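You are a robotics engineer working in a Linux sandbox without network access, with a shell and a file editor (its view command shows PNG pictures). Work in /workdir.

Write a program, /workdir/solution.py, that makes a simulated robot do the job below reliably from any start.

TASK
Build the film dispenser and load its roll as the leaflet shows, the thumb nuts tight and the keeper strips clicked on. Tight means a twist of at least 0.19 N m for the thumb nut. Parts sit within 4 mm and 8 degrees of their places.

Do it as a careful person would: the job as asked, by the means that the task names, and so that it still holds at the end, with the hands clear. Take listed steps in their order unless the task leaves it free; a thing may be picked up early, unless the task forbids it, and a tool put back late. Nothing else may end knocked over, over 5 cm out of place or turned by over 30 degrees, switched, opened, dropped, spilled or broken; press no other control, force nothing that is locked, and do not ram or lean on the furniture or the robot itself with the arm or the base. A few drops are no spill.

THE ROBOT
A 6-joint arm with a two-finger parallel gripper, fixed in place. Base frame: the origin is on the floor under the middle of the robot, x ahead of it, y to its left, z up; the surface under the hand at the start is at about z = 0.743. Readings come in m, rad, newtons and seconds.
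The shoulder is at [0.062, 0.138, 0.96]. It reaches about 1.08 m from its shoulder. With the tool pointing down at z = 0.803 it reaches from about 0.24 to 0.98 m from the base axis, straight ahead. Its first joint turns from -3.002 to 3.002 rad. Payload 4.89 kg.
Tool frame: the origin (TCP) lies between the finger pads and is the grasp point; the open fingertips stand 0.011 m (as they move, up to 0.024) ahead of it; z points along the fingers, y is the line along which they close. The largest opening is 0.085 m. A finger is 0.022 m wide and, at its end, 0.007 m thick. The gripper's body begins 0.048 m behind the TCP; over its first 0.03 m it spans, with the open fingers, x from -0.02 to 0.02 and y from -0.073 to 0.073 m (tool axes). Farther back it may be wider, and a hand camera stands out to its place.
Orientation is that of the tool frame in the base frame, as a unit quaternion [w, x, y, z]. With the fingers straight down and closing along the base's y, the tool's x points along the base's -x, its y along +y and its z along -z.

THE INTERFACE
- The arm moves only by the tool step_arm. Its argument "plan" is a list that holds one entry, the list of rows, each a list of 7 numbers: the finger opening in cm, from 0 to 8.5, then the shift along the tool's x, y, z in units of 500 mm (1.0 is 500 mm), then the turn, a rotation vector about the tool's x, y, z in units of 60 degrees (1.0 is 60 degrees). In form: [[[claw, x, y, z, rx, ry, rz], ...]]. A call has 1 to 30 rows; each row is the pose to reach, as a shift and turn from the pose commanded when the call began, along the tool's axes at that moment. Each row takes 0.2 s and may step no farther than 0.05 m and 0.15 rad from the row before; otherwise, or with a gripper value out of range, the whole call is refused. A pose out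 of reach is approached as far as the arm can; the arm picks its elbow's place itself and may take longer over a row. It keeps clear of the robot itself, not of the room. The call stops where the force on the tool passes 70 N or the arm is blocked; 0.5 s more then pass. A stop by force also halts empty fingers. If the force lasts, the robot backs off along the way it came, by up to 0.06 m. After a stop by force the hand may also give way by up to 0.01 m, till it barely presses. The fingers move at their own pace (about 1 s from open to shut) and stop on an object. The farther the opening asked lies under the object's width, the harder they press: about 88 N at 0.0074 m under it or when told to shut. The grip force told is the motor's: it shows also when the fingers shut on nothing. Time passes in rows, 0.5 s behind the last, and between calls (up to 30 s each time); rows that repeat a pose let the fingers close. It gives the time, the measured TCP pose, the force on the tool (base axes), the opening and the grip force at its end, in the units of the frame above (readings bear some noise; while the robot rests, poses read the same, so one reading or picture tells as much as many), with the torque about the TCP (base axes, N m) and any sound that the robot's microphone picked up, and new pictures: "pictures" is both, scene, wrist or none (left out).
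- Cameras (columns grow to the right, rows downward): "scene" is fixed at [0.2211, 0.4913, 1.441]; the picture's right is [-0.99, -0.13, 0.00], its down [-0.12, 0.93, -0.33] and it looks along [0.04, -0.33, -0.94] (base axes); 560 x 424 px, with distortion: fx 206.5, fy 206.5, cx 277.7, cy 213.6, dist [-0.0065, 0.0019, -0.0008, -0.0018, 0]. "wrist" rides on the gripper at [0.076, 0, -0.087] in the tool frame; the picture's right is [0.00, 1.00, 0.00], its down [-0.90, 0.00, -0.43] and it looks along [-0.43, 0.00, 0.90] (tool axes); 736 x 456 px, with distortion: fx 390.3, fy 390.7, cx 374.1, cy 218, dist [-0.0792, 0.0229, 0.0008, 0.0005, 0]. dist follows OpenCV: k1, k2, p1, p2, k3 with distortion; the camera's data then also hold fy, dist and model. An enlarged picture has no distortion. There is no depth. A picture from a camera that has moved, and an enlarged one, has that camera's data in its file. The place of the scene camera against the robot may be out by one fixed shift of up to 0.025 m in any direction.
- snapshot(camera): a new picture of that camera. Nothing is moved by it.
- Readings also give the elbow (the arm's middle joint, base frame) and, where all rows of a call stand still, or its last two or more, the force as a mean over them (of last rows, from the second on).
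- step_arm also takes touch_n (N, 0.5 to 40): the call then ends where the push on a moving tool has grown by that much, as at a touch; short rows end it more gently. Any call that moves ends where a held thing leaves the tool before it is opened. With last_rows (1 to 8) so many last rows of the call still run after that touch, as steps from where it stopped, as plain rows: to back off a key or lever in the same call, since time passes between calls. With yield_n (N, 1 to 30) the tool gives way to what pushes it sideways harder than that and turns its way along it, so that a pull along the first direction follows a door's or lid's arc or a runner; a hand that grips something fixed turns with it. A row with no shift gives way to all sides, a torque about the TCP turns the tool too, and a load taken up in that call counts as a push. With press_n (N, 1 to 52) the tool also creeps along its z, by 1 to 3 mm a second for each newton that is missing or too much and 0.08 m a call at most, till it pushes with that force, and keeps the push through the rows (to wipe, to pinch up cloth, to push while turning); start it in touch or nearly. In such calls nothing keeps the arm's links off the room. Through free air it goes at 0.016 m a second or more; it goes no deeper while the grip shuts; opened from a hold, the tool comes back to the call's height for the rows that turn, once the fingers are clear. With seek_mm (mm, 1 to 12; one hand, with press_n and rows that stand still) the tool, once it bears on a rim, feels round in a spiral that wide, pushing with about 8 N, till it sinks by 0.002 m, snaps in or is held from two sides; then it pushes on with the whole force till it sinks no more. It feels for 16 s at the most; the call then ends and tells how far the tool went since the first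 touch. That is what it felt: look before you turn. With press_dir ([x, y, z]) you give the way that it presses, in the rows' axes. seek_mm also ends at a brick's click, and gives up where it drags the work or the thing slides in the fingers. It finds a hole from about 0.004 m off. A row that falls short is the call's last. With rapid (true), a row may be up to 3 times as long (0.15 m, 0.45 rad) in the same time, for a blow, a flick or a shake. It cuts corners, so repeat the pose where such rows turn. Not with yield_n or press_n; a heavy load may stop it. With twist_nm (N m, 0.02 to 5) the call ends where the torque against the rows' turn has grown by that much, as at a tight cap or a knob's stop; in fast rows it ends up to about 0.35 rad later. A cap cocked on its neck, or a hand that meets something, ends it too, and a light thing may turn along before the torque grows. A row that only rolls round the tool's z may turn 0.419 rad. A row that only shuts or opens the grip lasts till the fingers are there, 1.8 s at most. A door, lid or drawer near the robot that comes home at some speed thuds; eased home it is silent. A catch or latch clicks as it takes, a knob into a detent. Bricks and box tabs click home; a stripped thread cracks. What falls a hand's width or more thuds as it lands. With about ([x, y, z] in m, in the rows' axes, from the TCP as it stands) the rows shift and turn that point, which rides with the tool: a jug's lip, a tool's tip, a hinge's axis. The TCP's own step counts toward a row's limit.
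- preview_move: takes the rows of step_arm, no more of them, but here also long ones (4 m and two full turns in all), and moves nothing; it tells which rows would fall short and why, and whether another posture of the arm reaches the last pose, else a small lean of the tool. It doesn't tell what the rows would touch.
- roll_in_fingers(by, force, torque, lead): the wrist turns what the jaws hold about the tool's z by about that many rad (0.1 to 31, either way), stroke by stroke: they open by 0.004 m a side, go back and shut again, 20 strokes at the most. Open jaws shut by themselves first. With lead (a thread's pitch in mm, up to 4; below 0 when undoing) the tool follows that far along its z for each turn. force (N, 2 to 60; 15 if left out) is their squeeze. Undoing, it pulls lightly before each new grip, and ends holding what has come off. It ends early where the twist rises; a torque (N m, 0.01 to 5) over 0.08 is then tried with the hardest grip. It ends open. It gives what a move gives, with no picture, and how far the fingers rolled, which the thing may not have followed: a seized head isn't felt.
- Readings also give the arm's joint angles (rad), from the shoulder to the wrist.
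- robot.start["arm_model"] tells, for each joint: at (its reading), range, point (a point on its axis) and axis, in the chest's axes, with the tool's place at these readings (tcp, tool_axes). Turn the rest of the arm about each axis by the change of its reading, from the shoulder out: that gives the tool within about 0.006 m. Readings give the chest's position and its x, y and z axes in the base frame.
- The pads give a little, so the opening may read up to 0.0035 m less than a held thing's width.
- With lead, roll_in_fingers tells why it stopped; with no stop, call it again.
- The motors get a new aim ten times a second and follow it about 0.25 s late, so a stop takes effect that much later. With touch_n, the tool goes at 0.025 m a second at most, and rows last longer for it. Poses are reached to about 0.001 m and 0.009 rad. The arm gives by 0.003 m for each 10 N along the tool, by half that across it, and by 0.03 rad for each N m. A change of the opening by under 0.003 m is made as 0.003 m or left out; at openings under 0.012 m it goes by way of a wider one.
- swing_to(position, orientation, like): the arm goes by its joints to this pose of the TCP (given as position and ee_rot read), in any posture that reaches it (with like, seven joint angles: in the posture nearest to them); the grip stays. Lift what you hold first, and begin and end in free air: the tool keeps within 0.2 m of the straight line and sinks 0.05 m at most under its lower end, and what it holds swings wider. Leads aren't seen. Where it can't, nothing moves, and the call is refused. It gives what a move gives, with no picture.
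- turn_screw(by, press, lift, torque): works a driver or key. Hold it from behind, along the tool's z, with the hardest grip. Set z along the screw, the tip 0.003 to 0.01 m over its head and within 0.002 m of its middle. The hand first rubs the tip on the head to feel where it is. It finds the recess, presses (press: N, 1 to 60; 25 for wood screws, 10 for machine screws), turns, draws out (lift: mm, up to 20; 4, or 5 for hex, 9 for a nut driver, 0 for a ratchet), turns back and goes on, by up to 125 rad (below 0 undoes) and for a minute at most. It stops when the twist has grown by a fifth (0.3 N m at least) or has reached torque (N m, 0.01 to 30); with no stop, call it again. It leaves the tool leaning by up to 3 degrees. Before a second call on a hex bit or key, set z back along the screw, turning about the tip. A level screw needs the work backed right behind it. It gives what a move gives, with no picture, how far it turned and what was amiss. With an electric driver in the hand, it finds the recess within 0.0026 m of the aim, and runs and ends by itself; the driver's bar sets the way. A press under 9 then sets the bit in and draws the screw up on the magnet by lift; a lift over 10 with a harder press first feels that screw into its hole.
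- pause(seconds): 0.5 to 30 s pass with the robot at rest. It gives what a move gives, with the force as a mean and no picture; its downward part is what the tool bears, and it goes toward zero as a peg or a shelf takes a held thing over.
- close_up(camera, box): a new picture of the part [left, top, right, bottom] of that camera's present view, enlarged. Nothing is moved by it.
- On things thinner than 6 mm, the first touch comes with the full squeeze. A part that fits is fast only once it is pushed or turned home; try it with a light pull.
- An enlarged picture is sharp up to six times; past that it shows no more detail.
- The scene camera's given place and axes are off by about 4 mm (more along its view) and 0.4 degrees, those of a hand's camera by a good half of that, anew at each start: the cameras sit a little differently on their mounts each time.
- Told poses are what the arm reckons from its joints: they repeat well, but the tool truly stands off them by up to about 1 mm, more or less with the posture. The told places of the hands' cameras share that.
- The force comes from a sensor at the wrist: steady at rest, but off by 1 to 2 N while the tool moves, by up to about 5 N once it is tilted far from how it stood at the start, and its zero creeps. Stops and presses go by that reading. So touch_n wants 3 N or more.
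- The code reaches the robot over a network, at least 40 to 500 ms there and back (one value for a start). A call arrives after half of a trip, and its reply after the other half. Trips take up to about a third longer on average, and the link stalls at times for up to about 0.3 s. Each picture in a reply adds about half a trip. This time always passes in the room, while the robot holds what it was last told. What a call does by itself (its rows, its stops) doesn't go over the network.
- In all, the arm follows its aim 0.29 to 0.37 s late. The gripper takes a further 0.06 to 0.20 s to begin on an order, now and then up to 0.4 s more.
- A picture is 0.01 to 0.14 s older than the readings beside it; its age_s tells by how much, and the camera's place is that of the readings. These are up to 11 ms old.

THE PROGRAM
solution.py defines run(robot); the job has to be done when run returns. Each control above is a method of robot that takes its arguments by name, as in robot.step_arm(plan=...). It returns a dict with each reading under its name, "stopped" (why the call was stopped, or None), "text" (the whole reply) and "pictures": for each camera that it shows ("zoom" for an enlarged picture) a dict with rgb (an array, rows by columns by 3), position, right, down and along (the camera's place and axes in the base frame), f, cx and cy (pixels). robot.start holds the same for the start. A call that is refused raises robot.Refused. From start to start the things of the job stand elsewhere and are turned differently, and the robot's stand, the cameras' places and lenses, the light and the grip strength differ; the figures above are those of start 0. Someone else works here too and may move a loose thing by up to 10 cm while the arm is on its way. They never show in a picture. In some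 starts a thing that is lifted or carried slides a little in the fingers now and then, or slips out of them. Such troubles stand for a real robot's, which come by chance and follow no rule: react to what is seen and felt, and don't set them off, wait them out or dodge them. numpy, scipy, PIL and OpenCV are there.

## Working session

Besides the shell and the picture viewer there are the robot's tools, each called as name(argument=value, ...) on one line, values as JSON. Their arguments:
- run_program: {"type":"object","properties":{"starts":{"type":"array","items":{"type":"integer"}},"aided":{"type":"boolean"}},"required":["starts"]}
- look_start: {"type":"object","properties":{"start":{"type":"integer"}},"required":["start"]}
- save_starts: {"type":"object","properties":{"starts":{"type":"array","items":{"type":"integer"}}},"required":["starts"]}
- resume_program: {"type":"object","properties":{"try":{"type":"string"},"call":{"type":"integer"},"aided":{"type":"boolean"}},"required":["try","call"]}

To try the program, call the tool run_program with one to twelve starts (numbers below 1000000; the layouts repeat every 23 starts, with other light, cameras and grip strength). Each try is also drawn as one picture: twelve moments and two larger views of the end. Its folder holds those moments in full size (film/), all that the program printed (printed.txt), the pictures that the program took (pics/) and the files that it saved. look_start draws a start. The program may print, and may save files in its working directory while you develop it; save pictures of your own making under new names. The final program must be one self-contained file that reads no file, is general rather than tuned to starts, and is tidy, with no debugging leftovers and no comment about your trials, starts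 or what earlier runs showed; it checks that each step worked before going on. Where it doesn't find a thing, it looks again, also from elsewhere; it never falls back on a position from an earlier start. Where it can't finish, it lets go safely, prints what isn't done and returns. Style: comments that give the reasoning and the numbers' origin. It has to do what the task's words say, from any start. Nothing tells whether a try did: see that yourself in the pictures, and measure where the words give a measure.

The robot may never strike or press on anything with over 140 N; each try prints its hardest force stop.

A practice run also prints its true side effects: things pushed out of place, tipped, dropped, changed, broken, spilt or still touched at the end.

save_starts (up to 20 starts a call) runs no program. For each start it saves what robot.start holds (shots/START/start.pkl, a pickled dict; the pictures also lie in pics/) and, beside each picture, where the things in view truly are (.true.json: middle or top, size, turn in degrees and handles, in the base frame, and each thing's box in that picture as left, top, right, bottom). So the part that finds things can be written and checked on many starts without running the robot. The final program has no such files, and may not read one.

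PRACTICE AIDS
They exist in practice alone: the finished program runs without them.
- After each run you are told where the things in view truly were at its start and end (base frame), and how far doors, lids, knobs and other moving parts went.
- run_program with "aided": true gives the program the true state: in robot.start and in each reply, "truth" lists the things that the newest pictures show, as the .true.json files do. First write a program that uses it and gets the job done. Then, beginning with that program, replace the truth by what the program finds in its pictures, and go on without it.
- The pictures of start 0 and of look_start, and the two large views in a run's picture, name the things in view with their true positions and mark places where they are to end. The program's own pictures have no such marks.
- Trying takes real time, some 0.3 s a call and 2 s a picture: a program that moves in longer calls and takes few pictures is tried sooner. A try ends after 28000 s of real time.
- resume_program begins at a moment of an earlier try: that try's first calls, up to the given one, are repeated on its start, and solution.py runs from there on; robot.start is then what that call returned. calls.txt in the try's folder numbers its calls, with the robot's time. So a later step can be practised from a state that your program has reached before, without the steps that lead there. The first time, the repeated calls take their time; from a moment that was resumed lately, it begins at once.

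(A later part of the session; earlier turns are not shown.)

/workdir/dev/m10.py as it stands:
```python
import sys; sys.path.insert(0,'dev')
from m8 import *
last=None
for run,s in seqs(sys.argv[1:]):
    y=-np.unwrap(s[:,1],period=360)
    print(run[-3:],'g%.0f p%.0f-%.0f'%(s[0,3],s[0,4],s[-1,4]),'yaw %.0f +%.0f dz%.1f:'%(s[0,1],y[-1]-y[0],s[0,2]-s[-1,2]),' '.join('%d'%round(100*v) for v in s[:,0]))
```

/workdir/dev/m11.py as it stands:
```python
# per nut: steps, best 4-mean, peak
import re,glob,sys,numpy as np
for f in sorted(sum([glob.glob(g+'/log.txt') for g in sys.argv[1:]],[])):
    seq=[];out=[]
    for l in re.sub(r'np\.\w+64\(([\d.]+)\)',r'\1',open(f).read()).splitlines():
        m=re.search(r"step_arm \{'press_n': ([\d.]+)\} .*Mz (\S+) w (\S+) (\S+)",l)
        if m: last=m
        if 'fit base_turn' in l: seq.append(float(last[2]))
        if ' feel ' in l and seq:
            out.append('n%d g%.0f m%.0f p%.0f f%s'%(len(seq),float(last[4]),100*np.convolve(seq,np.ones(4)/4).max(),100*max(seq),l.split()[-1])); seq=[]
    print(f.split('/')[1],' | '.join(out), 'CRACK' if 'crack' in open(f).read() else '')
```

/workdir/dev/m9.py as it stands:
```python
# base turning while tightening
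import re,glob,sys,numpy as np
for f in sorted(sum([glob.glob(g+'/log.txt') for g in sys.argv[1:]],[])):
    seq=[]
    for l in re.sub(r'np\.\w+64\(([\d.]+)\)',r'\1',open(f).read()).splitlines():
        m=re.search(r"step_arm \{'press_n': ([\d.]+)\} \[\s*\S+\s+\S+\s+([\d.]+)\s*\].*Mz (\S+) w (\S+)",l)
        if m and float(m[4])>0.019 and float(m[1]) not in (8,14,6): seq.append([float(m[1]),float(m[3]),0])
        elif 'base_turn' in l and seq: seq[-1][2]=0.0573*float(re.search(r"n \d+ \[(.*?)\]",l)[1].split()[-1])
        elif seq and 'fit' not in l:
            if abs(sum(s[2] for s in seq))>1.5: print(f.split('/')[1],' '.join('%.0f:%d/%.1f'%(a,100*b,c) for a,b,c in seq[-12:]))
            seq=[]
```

run_program(starts=[418,412,414,247,363,370,368,372], aided=true)

```text
start 418: the program ran to its end; ended at 1014 s after 475 calls; force stops 0; side effects: none; picture: runs/064_start418/film.png
truly, at the start (base frame, m): dispenser base middle [0.633, 0.393, 0.759], turned -49.0 degrees; side cheek middle [0.57, 0.633, 0.766], turned -73.0 degrees; side cheek middle [0.536, 0.813, 0.766], turned 116.0 degrees; cradle roller middle [0.846, 0.149, 0.766], turned -38.0 degrees; guide bar middle [0.783, 0.068, 0.76], turned -38.0 degrees; cradle roller middle [0.882, 0.195, 0.766], turned -38.0 degrees; guide bar middle [0.812, 0.106, 0.76], turned -38.0 degrees; narrow film roll middle [0.99, 0.284, 0.769], turned 24.0 degrees; dish post middle [0.358, 0.587, 0.762], turned 147.0 degrees; cup dish middle [0.411, 0.67, 0.755], turned -70.0 degrees; thumb nut middle [0.279, 0.73, 0.752], turned -103.0 degrees; thumb nut middle [0.779, 0.484, 0.752], turned -16.0 degrees; thumb nut middle [0.283, 0.614, 0.752], turned 122.0 degrees; thumb nut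 middle [0.455, 0.862, 0.752], turned 144.0 degrees; keeper strip middle [0.367, 0.462, 0.749], turned -136.0 degrees; keeper strip middle [0.602, 0.169, 0.749], turned -143.0 degrees
truly, at the end (base frame, m): dispenser base middle [0.637, 0.402, 0.759], turned -61.0 degrees; side cheek middle [0.612, 0.527, 0.777], turned 119.0 degrees; side cheek middle [0.732, 0.316, 0.777], turned -60.0 degrees; cradle roller middle [0.846, 0.149, 0.766], turned -38.0 degrees; guide bar middle [0.783, 0.068, 0.76], turned -38.0 degrees; cradle roller middle [0.882, 0.195, 0.766], turned -38.0 degrees; guide bar middle [0.812, 0.106, 0.76], turned -38.0 degrees; narrow film roll middle [0.99, 0.284, 0.769], turned 24.0 degrees; dish post middle [0.358, 0.587, 0.762], turned 147.0 degrees; cup dish middle [0.411, 0.67, 0.755], turned -70.0 degrees; thumb nut middle [0.574, 0.524, 0.768], turned 172.0 degrees; thumb nut middle [0.769, 0.32, 0.768], turned -110.0 degrees; thumb nut middle [0.634, 0.558, 0.768], turned 47.0 degrees; thumb nut middle [0.709, 0.286, 0.768], turned 57.0 degrees; keeper strip middle [0.367, 0.462, 0.749], turned -136.0 degrees; keeper strip middle [0.602, 0.169, 0.749], turned -143.0 degrees
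looking round: the views of the base don't agree
rear left nut: tightened to 0.24 N m
front left nut: tightened to 0.30 N m
rear right nut: tightened to 0.37 N m
front right nut: tightened to 0.39 N m
nuts only
Not done: rear roller, front roller, rear bar, front bar, left keeper, right keeper, film roll, post, dish
calls 475 clock 1014.2 wall 1105 cpu 58

start 412: the program ran to its end; ended at 878 s after 403 calls; force stops 0; side effects: none; picture: runs/064_start412/film.png
truly, at the start (base frame, m): dispenser base middle [0.668, 0.4, 0.751], turned -42.0 degrees; side cheek middle [0.573, 0.654, 0.758], turned -35.0 degrees; side cheek middle [0.469, 0.779, 0.758], turned 121.0 degrees; cradle roller middle [0.865, 0.209, 0.757], turned -38.0 degrees; guide bar middle [0.798, 0.124, 0.752], turned -38.0 degrees; cradle roller middle [0.903, 0.257, 0.757], turned -38.0 degrees; guide bar middle [0.788, 0.099, 0.749], turned 148.0 degrees; narrow film roll middle [1.083, 0.302, 0.757], turned -107.0 degrees; dish post middle [0.403, 0.69, 0.754], turned 94.0 degrees; cup dish middle [0.33, 0.46, 0.748], turned -74.0 degrees; thumb nut middle [0.314, 0.682, 0.745], turned 100.0 degrees; thumb nut middle [0.508, 0.562, 0.745], turned -88.0 degrees; thumb nut middle [0.347, 0.62, 0.745], turned 74.0 degrees; thumb nut middle [0.243, 0.675, 0.745], turned -159.0 degrees; keeper strip middle [0.446, 0.383, 0.742], turned -114.0 degrees; keeper strip middle [0.636, 0.194, 0.742], turned 49.0 degrees
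truly, at the end (base frame, m): dispenser base middle [0.666, 0.401, 0.751], turned -46.0 degrees; side cheek middle [0.615, 0.51, 0.769], turned 134.0 degrees; side cheek middle [0.773, 0.344, 0.769], turned -47.0 degrees; cradle roller middle [0.865, 0.209, 0.757], turned -38.0 degrees; guide bar middle [0.798, 0.124, 0.752], turned -38.0 degrees; cradle roller middle [0.903, 0.257, 0.757], turned -38.0 degrees; guide bar middle [0.788, 0.099, 0.749], turned 148.0 degrees; narrow film roll middle [1.083, 0.302, 0.757], turned -107.0 degrees; cup dish middle [0.33, 0.46, 0.748], turned -74.0 degrees; thumb nut middle [0.806, 0.355, 0.76], turned -130.0 degrees; thumb nut middle [0.759, 0.311, 0.76], turned 22.0 degrees; thumb nut middle [0.581, 0.497, 0.76], turned -170.0 degrees; keeper strip middle [0.446, 0.383, 0.742], turned -114.0 degrees; keeper strip middle [0.636, 0.194, 0.742], turned 49.0 degrees; roller rest middle [0.878, 0.226, 0.743], turned -38.0 degrees; leaflet middle [0.908, 0.6, 0.867], turned -47.0 degrees
rear left nut: tightened to 0.35 N m
front left nut: tightened to 0.44 N m
rear right nut: tightened to 0.45 N m
front right nut: tightened to 0.42 N m
nuts only
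Not done: rear roller, front roller, rear bar, front bar, left keeper, right keeper, film roll, post, dish
calls 403 clock 878.4 wall 1012 cpu 58

start 414: the program ran to its end; ended at 897 s after 411 calls; force stops 0; side effects: none; picture: runs/064_start414/film.png
truly, at the start (base frame, m): dispenser base middle [0.573, 0.339, 0.758], turned -47.0 degrees; side cheek middle [0.459, 0.551, 0.764], turned -130.0 degrees; side cheek middle [0.445, 0.708, 0.764], turned -57.0 degrees; cradle roller middle [0.792, 0.083, 0.764], turned -45.0 degrees; guide bar middle [0.717, 0.007, 0.759], turned -45.0 degrees; cradle roller middle [0.835, 0.127, 0.764], turned -45.0 degrees; guide bar middle [0.752, 0.043, 0.759], turned -45.0 degrees; narrow film roll middle [0.793, 0.375, 0.764], turned -48.0 degrees; dish post middle [0.388, 0.749, 0.761], turned 160.0 degrees; cup dish middle [0.319, 0.371, 0.754], turned -36.0 degrees; thumb nut middle [0.28, 0.695, 0.751], turned -57.0 degrees; thumb nut middle [0.284, 0.456, 0.751], turned 172.0 degrees; thumb nut middle [0.573, 0.597, 0.751], turned 11.0 degrees; thumb nut middle [0.217, 0.521, 0.751], turned 29.0 degrees; keeper strip middle [0.314, 0.571, 0.749], turned 132.0 degrees; keeper strip middle [0.538, 0.147, 0.749], turned 35.0 degrees
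truly, at the end (base frame, m): dispenser base middle [0.571, 0.34, 0.758], turned -50.0 degrees; side cheek middle [0.527, 0.45, 0.775], turned 130.0 degrees; side cheek middle [0.671, 0.278, 0.775], turned -50.0 degrees; cradle roller middle [0.792, 0.083, 0.764], turned -45.0 degrees; guide bar middle [0.717, 0.007, 0.759], turned -45.0 degrees; cradle roller middle [0.835, 0.127, 0.764], turned -45.0 degrees; guide bar middle [0.752, 0.043, 0.759], turned -45.0 degrees; narrow film roll middle [0.793, 0.375, 0.764], turned -48.0 degrees; cup dish middle [0.319, 0.371, 0.754], turned -36.0 degrees; thumb nut middle [0.704, 0.288, 0.766], turned 17.0 degrees; thumb nut middle [0.656, 0.247, 0.766], turned -145.0 degrees; keeper strip middle [0.314, 0.571, 0.749], turned 132.0 degrees; keeper strip middle [0.538, 0.147, 0.749], turned 35.0 degrees; roller rest middle [0.807, 0.099, 0.75], turned -45.0 degrees; leaflet middle [0.758, 0.626, 0.872], turned -49.0 degrees
left cheek: the cheek has been moved
rear left nut: tightened to 0.35 N m
front left nut: tightened to 0.44 N m
rear right nut: tightened to 0.46 N m
front right nut: tightened to 0.45 N m
nuts only
Not done: rear roller, front roller, rear bar, front bar, left keeper, right keeper, film roll, post, dish
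calls 411 clock 897.4 wall 1031 cpu 61

start 247: the program ran to its end; ended at 832 s after 385 calls; force stops 0; side effects: none; picture: runs/064_start247/film.png
truly, at the start (base frame, m): dispenser base middle [0.648, 0.358, 0.757], turned -38.0 degrees; side cheek middle [0.519, 0.567, 0.765], turned -31.0 degrees; side cheek middle [0.417, 0.665, 0.765], turned 48.0 degrees; cradle roller middle [0.885, 0.151, 0.763], turned -39.0 degrees; guide bar middle [0.764, 0.059, 0.748], turned -58.0 degrees; cradle roller middle [0.92, 0.194, 0.763], turned -39.0 degrees; guide bar middle [0.853, 0.11, 0.757], turned -39.0 degrees; narrow film roll middle [0.991, 0.373, 0.764], turned 141.0 degrees; dish post middle [0.296, 0.542, 0.761], turned -59.0 degrees; cup dish middle [0.384, 0.444, 0.753], turned -41.0 degrees; thumb nut middle [0.659, 0.552, 0.75], turned -150.0 degrees; thumb nut middle [0.353, 0.586, 0.75], turned 47.0 degrees; thumb nut middle [0.259, 0.675, 0.75], turned 57.0 degrees; thumb nut middle [0.541, 0.693, 0.75], turned -100.0 degrees; keeper strip middle [0.47, 0.315, 0.748], turned 50.0 degrees; keeper strip middle [0.462, 0.268, 0.748], turned 47.0 degrees
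truly, at the end (base frame, m): dispenser base middle [0.648, 0.359, 0.757], turned -46.0 degrees; side cheek middle [0.59, 0.474, 0.776], turned 134.0 degrees; side cheek middle [0.763, 0.299, 0.776], turned -46.0 degrees; cradle roller middle [0.885, 0.151, 0.763], turned -39.0 degrees; guide bar middle [0.764, 0.059, 0.748], turned -58.0 degrees; cradle roller middle [0.92, 0.194, 0.763], turned -39.0 degrees; guide bar middle [0.853, 0.11, 0.757], turned -39.0 degrees; narrow film roll middle [0.991, 0.373, 0.764], turned 141.0 degrees; dish post middle [0.296, 0.542, 0.761], turned -59.0 degrees; cup dish middle [0.384, 0.444, 0.753], turned -41.0 degrees; thumb nut middle [0.798, 0.313, 0.767], turned -104.0 degrees; thumb nut middle [0.748, 0.264, 0.767], turned 75.0 degrees; thumb nut middle [0.555, 0.461, 0.767], turned 59.0 degrees; thumb nut middle [0.605, 0.51, 0.767], turned -70.0 degrees; keeper strip middle [0.47, 0.315, 0.748], turned 50.0 degrees; keeper strip middle [0.462, 0.268, 0.748], turned 47.0 degrees
rear left nut: tightened to 0.36 N m
front left nut: tightened to 0.43 N m
rear right nut: tightened to 0.43 N m
front right nut: tightened to 0.42 N m
nuts only
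Not done: rear roller, front roller, rear bar, front bar, left keeper, right keeper, film roll, post, dish
calls 385 clock 831.7 wall 1007 cpu 54

start 363: the program ran to its end; ended at 1015 s after 423 calls; force stops 0; side effects: none; picture: runs/064_start363/film.png
truly, at the start (base frame, m): dispenser base middle [0.717, 0.339, 0.759], turned -42.0 degrees; side cheek middle [0.579, 0.585, 0.766], turned -124.0 degrees; side cheek middle [0.501, 0.737, 0.766], turned -166.0 degrees; cradle roller middle [0.916, 0.113, 0.765], turned -40.0 degrees; guide bar middle [0.702, 0.131, 0.75], turned -40.0 degrees; cradle roller middle [0.95, 0.154, 0.765], turned -40.0 degrees; guide bar middle [0.978, 0.304, 0.75], turned -41.0 degrees; narrow film roll middle [0.991, 0.203, 0.775], turned -40.0 degrees; dish post middle [0.321, 0.508, 0.762], turned -71.0 degrees; cup dish middle [0.377, 0.439, 0.755], turned 110.0 degrees; thumb nut middle [0.299, 0.467, 0.753], turned -46.0 degrees; thumb nut middle [0.541, 0.436, 0.753], turned 52.0 degrees; thumb nut middle [0.376, 0.584, 0.753], turned -49.0 degrees; thumb nut middle [0.252, 0.635, 0.753], turned 142.0 degrees; keeper strip middle [0.546, 0.265, 0.75], turned 53.0 degrees; keeper strip middle [0.703, 0.076, 0.75], turned -127.0 degrees
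truly, at the end (base frame, m): dispenser base middle [0.722, 0.343, 0.759], turned -47.0 degrees; side cheek middle [0.827, 0.285, 0.776], turned -47.0 degrees; side cheek middle [0.672, 0.451, 0.776], turned 133.0 degrees; cradle roller middle [0.916, 0.113, 0.765], turned -40.0 degrees; guide bar middle [0.702, 0.131, 0.75], turned -40.0 degrees; cradle roller middle [0.95, 0.154, 0.765], turned -40.0 degrees; guide bar middle [0.978, 0.304, 0.75], turned -41.0 degrees; narrow film roll middle [0.991, 0.203, 0.775], turned -40.0 degrees; dish post middle [0.321, 0.508, 0.762], turned -71.0 degrees; cup dish middle [0.377, 0.439, 0.755], turned 110.0 degrees; thumb nut middle [0.859, 0.297, 0.768], turned 168.0 degrees; thumb nut middle [0.685, 0.483, 0.768], turned -34.0 degrees; thumb nut middle [0.812, 0.253, 0.768], turned 164.0 degrees; thumb nut middle [0.638, 0.439, 0.768], turned 24.0 degrees; keeper strip middle [0.546, 0.265, 0.75], turned 53.0 degrees; keeper strip middle [0.703, 0.076, 0.75], turned -127.0 degrees
rear left nut: tightened to 0.42 N m
front left nut: tightened to 0.49 N m
rear right nut: tightened to 0.43 N m
front right nut: tightened to 0.43 N m
nuts only
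Not done: rear roller, front roller, rear bar, front bar, left keeper, right keeper, film roll, post, dish
calls 423 clock 1015.2 wall 1144 cpu 56

start 370: the program ran to its end; ended at 1072 s after 438 calls; force stops 0; side effects: none; picture: runs/064_start370/film.png
truly, at the start (base frame, m): dispenser base middle [0.635, 0.282, 0.758], turned -51.0 degrees; side cheek middle [0.446, 0.495, 0.765], turned -167.0 degrees; side cheek middle [0.498, 0.63, 0.765], turned 48.0 degrees; cradle roller middle [0.854, 0.076, 0.764], turned -36.0 degrees; guide bar middle [0.668, 0.005, 0.749], turned -34.0 degrees; cradle roller middle [0.888, 0.124, 0.764], turned -36.0 degrees; guide bar middle [0.823, 0.032, 0.759], turned -36.0 degrees; narrow film roll middle [0.987, 0.241, 0.767], turned 22.0 degrees; dish post middle [0.29, 0.587, 0.761], turned -89.0 degrees; cup dish middle [0.341, 0.434, 0.754], turned -117.0 degrees; thumb nut middle [0.255, 0.512, 0.752], turned -155.0 degrees; thumb nut middle [0.357, 0.57, 0.752], turned 123.0 degrees; thumb nut middle [0.336, 0.612, 0.752], turned 145.0 degrees; thumb nut middle [0.41, 0.604, 0.752], turned 75.0 degrees; keeper strip middle [0.439, 0.242, 0.749], turned 15.0 degrees; keeper strip middle [0.572, 0.109, 0.749], turned 46.0 degrees
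truly, at the end (base frame, m): dispenser base middle [0.633, 0.284, 0.758], turned -52.0 degrees; side cheek middle [0.592, 0.396, 0.775], turned 128.0 degrees; side cheek middle [0.732, 0.218, 0.775], turned -52.0 degrees; cradle roller middle [0.854, 0.076, 0.764], turned -36.0 degrees; guide bar middle [0.668, 0.005, 0.749], turned -34.0 degrees; cradle roller middle [0.888, 0.124, 0.764], turned -36.0 degrees; guide bar middle [0.823, 0.032, 0.759], turned -36.0 degrees; narrow film roll middle [0.987, 0.241, 0.767], turned 22.0 degrees; dish post middle [0.29, 0.587, 0.761], turned -89.0 degrees; cup dish middle [0.341, 0.434, 0.754], turned -117.0 degrees; thumb nut middle [0.558, 0.387, 0.767], turned 38.0 degrees; thumb nut middle [0.715, 0.186, 0.767], turned -72.0 degrees; thumb nut middle [0.766, 0.226, 0.767], turned -61.0 degrees; thumb nut middle [0.609, 0.427, 0.767], turned -68.0 degrees; keeper strip middle [0.439, 0.242, 0.749], turned 15.0 degrees; keeper strip middle [0.572, 0.109, 0.749], turned 46.0 degrees
rear left nut: tightened to 0.46 N m
front left nut: tightened to 0.48 N m
rear right nut: tightened to 0.48 N m
front right nut: tightened to 0.52 N m
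nuts only
Not done: rear roller, front roller, rear bar, front bar, left keeper, right keeper, film roll, post, dish
calls 438 clock 1072.0 wall 1241 cpu 62

start 368: the program ran to its end; ended at 945 s after 434 calls; force stops 0; side effects: none; picture: runs/064_start368/film.png
truly, at the start (base frame, m): dispenser base middle [0.573, 0.339, 0.758], turned -47.0 degrees; side cheek middle [0.459, 0.551, 0.764], turned -130.0 degrees; side cheek middle [0.445, 0.708, 0.764], turned -57.0 degrees; cradle roller middle [0.792, 0.083, 0.764], turned -45.0 degrees; guide bar middle [0.717, 0.007, 0.759], turned -45.0 degrees; cradle roller middle [0.835, 0.127, 0.764], turned -45.0 degrees; guide bar middle [0.752, 0.043, 0.759], turned -45.0 degrees; narrow film roll middle [0.793, 0.375, 0.764], turned -48.0 degrees; dish post middle [0.388, 0.749, 0.761], turned 160.0 degrees; cup dish middle [0.319, 0.371, 0.754], turned -36.0 degrees; thumb nut middle [0.28, 0.695, 0.751], turned -57.0 degrees; thumb nut middle [0.284, 0.456, 0.751], turned 172.0 degrees; thumb nut middle [0.573, 0.597, 0.751], turned 11.0 degrees; thumb nut middle [0.217, 0.521, 0.751], turned 29.0 degrees; keeper strip middle [0.314, 0.571, 0.749], turned 132.0 degrees; keeper strip middle [0.538, 0.147, 0.749], turned 35.0 degrees
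truly, at the end (base frame, m): dispenser base middle [0.578, 0.345, 0.758], turned -49.0 degrees; side cheek middle [0.533, 0.454, 0.775], turned 131.0 degrees; side cheek middle [0.68, 0.285, 0.775], turned -49.0 degrees; cradle roller middle [0.792, 0.083, 0.764], turned -45.0 degrees; guide bar middle [0.717, 0.007, 0.759], turned -45.0 degrees; cradle roller middle [0.835, 0.127, 0.764], turned -45.0 degrees; guide bar middle [0.752, 0.043, 0.759], turned -45.0 degrees; narrow film roll middle [0.793, 0.375, 0.764], turned -48.0 degrees; cup dish middle [0.319, 0.371, 0.754], turned -36.0 degrees; thumb nut middle [0.712, 0.295, 0.766], turned 4.0 degrees; thumb nut middle [0.664, 0.253, 0.766], turned -158.0 degrees; keeper strip middle [0.314, 0.571, 0.749], turned 132.0 degrees; keeper strip middle [0.538, 0.147, 0.749], turned 35.0 degrees; roller rest middle [0.807, 0.099, 0.75], turned -45.0 degrees; leaflet middle [0.758, 0.626, 0.872], turned -49.0 degrees
rear left nut: tightened to 0.50 N m
front left nut: tightened to 0.44 N m
rear right nut: tightened to 0.43 N m
front right nut: tightened to 0.43 N m
nuts only
Not done: rear roller, front roller, rear bar, front bar, left keeper, right keeper, film roll, post, dish
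calls 434 clock 944.9 wall 1127 cpu 63

start 372: the program ran to its end; ended at 1086 s after 585 calls; force stops 0; side effects: none; picture: runs/064_start372/film.png
truly, at the start (base frame, m): dispenser base middle [0.633, 0.393, 0.759], turned -49.0 degrees; side cheek middle [0.57, 0.633, 0.766], turned -73.0 degrees; side cheek middle [0.536, 0.813, 0.766], turned 116.0 degrees; cradle roller middle [0.846, 0.149, 0.766], turned -38.0 degrees; guide bar middle [0.783, 0.068, 0.76], turned -38.0 degrees; cradle roller middle [0.882, 0.195, 0.766], turned -38.0 degrees; guide bar middle [0.812, 0.106, 0.76], turned -38.0 degrees; narrow film roll middle [0.99, 0.284, 0.769], turned 24.0 degrees; dish post middle [0.358, 0.587, 0.762], turned 147.0 degrees; cup dish middle [0.411, 0.67, 0.755], turned -70.0 degrees; thumb nut middle [0.279, 0.73, 0.752], turned -103.0 degrees; thumb nut middle [0.779, 0.484, 0.752], turned -16.0 degrees; thumb nut middle [0.283, 0.614, 0.752], turned 122.0 degrees; thumb nut middle [0.455, 0.862, 0.752], turned 144.0 degrees; keeper strip middle [0.367, 0.462, 0.749], turned -136.0 degrees; keeper strip middle [0.602, 0.169, 0.749], turned -143.0 degrees
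truly, at the end (base frame, m): dispenser base middle [0.633, 0.393, 0.759], turned -49.0 degrees; side cheek middle [0.585, 0.512, 0.777], turned 130.0 degrees; side cheek middle [0.742, 0.327, 0.777], turned -49.0 degrees; cradle roller middle [0.846, 0.149, 0.766], turned -38.0 degrees; guide bar middle [0.783, 0.068, 0.76], turned -38.0 degrees; cradle roller middle [0.882, 0.195, 0.766], turned -38.0 degrees; guide bar middle [0.812, 0.106, 0.76], turned -38.0 degrees; narrow film roll middle [0.99, 0.284, 0.769], turned 24.0 degrees; dish post middle [0.358, 0.587, 0.762], turned 147.0 degrees; cup dish middle [0.411, 0.67, 0.755], turned -70.0 degrees; thumb nut middle [0.548, 0.501, 0.768], turned 177.0 degrees; thumb nut middle [0.779, 0.338, 0.768], turned -108.0 degrees; thumb nut middle [0.601, 0.545, 0.768], turned 46.0 degrees; thumb nut middle [0.726, 0.293, 0.768], turned 25.0 degrees; keeper strip middle [0.367, 0.462, 0.749], turned -136.0 degrees; keeper strip middle [0.602, 0.169, 0.749], turned -143.0 degrees
right cheek: the cheek has been moved
rear left nut: tightened to 0.40 N m
front left nut: tightened to 0.40 N m
rear right nut: tightened to 0.44 N m
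front right nut: tightened to 0.42 N m
nuts only
Not done: rear roller, front roller, rear bar, front bar, left keeper, right keeper, film roll, post, dish
calls 585 clock 1086.3 wall 1352 cpu 68
```

```bash
cd /workdir && python3 dev/m10.py 'runs/064*' ; python3 dev/m9.py 'runs/064*'; python3 dev/m11.py 'runs/064*'
```

```text
247 g91 p24-24 yaw -4 +21 dz0.5: 20 25 21 38 38 39 38
247 g91 p45-45 yaw 120 +16 dz0.5: 34 38 45 49 49
247 g91 p46-46 yaw -45 +13 dz1.4: 30 37 42 46 49
247 g91 p45-45 yaw 132 +12 dz6.0: 33 41 46 50 41 9 14
363 g44 p8-8 yaw 41 +28 dz0.3: 16 22 25 21 28 38 41 50 40 46
363 g45 p8-7 yaw 96 +25 dz0.5: 11 14 31 20 32 40 51 46 62
363 g45 p8-8 yaw -114 +31 dz0.8: 9 11 18 30 20 37 31 51 35 55
363 g45 p22-22 yaw -124 +24 dz1.2: 16 22 26 35 29 42 31 52 40
368 g88 p23-23 yaw -54 +41 dz3.5: 5 -10 21 30 33 28 15 28 43 75 20 63
368 g89 p23-23 yaw 215 +28 dz1.9: -11 32 38 16 -7 52 66 67
368 g89 p23-23 yaw 91 +35 dz1.9: 1 20 28 5 3 32 6 36 20 40 18 73
368 g88 p23-23 yaw 53 +0 dz0.0: 51
368 g89 p23-23 yaw -78 +31 dz1.6: 21 31 34 43 0 58 55 40 29
370 g78 p19-19 yaw 15 +31 dz3.1: 12 -3 12 15 19 14 24 58 24 18 74
370 g78 p19-19 yaw 128 +38 dz4.1: -9 4 6 9 -12 29 36 22 52 21 35 83
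370 g78 p19-19 yaw 33 +36 dz2.9: 8 9 18 12 17 -9 41 11 54 20 34 32
370 g78 p19-19 yaw -6 +3 dz0.2: 71 56
370 g78 p19-19 yaw 20 +37 dz3.5: -3 1 21 16 2 43 32 23 23 18 67 33
370 g78 p19-19 yaw -20 +0 dz0.0: 77
372 g38 p5-5 yaw 128 +25 dz1.0: 12 14 19 20 27 33 42 43 30 28 20 12
372 g38 p5-5 yaw 103 +4 dz2.0: 43 29 28 19 12 22 44 41 41 29 25 21
372 g38 p5-5 yaw 98 +3 dz1.9: 45 40 34 28 20 12 17 33 50 40 38 29
372 g38 p5-5 yaw -112 +16 dz1.5: 19 22 35 40 42 33 34 15 20 14 26 42
372 g37 p5-5 yaw -128 +3 dz2.0: 21 9 23 36 42 39 35 29 15 15 15 20
372 g38 p5-5 yaw 229 +3 dz1.7: 23 19 7 20 36 35 37 33 29 18 13 20
372 g37 p5-5 yaw -38 +16 dz1.4: 27 25 39 39 31 22 16 11 26 43 44 42
372 g38 p5-5 yaw -54 +3 dz2.0: 14 15 36 46 35 34 26 22 16 19 35 45
372 g37 p5-5 yaw -57 +2 dz1.1: 21 17 17 43 52 38 32
372 g38 p5-5 yaw 88 +14 dz0.9: 26 17 11 14 27 36 35 42 48
412 g55 p11-11 yaw 165 +19 dz0.2: 11 16 16 30 36 33 42
412 g54 p27-27 yaw -97 +27 dz0.7: 9 13 18 29 31 43 21 52 51
412 g54 p27-27 yaw -57 +27 dz0.8: 16 23 27 18 28 36 34 50 52
412 g56 p28-27 yaw 89 +21 dz0.8: 15 24 28 34 34 44 44
414 g44 p7-7 yaw -53 +24 dz0.4: 15 18 33 33 30 40 40 25
414 g43 p22-22 yaw 215 +17 dz0.5: 22 29 39 41 40 52
414 g43 p22-22 yaw 86 +19 dz2.5: 25 32 33 30 10 19 32 41 40 42 51
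414 g44 p22-22 yaw -76 +19 dz0.6: 22 21 30 40 37 51 46
418 g45 p8-22 yaw 118 +11 dz0.9: 18 23 21 18 32 30 14 29 13 25
418 g44 p22-22 yaw -110 +18 dz0.8: 22 19 37 40 32 23
418 g44 p23-22 yaw -29 +20 dz0.4: 15 21 20 23 42 46 49
418 g45 p22-22 yaw 136 +18 dz0.8: 20 30 31 38 45 54 29
064_start247 24:20/-0.8 24:25/-0.1 24:21/-0.1 24:38/-0.2 24:38/-0.1 24:39/-0.2 24:38/-3.1
064_start363 8:11/-0.3 8:14/-0.2 8:31/-0.0 8:20/-0.1 8:32/-0.1 8:40/-0.2 8:51/-0.3 8:46/-0.1 7:62/-0.2
064_start363 8:9/-0.1 8:11/-0.0 8:18/-0.1 8:30/-0.1 8:20/-0.1 8:37/-0.3 8:31/-0.2 8:51/-0.5 7:35/-0.5 8:55/-0.8
064_start412 11:11/-0.0 11:16/-0.2 11:16/-0.3 11:30/-0.3 11:36/-0.5 11:33/-0.6 11:42/-1.4
064_start414 7:15/-0.4 7:18/-0.1 7:33/0.0 7:33/-0.1 7:30/-0.1 7:40/0.0 7:40/-0.1 7:25/-1.7
064_start418 8:18/-0.9 8:23/-0.5 8:21/-0.6 8:18/-1.8 22:32/-0.3 22:30/-0.1 22:14/-0.0 23:28/-0.0 22:13/-0.0 22:25/-0.1
064_start418 22:22/-0.6 22:19/-0.0 22:37/-0.1 22:40/0.1 23:32/-0.3 22:23/-1.0
064_start418 23:15/-0.2 22:21/-0.0 22:20/-0.1 22:23/-0.0 22:42/-0.0 23:46/-0.3 22:49/-1.9
064_start418 22:20/-1.4 22:30/0.4 22:31/-0.1 22:38/-0.0 23:45/-0.1 23:54/-0.3 22:28/-1.4
064_start247 n7 g73 m38 p39 f-0.0 | n5 g81 m45 p49 f0.4 | n5 g80 m44 p49 f1.3 | n7 g64 m44 p50 f1.6 
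064_start363 n10 g35 m44 p50 f0.7 | n9 g35 m50 p62 f0.5 | n10 g35 m43 p55 f0.3 | n9 g35 m41 p52 f0.1 
064_start368 n12 g71 m50 p75 f0.4 | n8 g64 m46 p67 f0.6 | n13 g64 m46 p73 f0.5 | n9 g64 m45 p58 f0.8 
064_start370 n11 g68 m44 p74 f0.7 | n12 g68 m48 p83 f0.9 | n14 g67 m48 p71 f0.5 | n13 g68 m49 p77 f0.6 
064_start372 n36 g29 m40 p50 f0.6 | n36 g30 m38 p42 f0.7 | n31 g28 m41 p52 f0.8 | n9 g30 m40 p48 f0.8 
064_start412 n7 g40 m35 p42 f0.8 | n9 g45 m42 p52 f1.1 | n9 g43 m43 p52 f0.7 | n7 g45 m39 p44 f0.9 
064_start414 n8 g35 m36 p40 f0.7 | n6 g36 m43 p52 f0.9 | n11 g35 m44 p51 f0.5 | n7 g36 m44 p51 f0.3 
064_start418 n10 g35 m26 p32 f0.5 | n6 g36 m33 p40 f0.6 | n7 g35 m40 p49 f0.7 | n7 g35 m42 p54 f0.8 
```

```bash
cd /workdir && sh dev/final.sh && cp solution.py dev/final_b.py
```

```text
unused run
undefined {'setback'}
2351 lines; []
```

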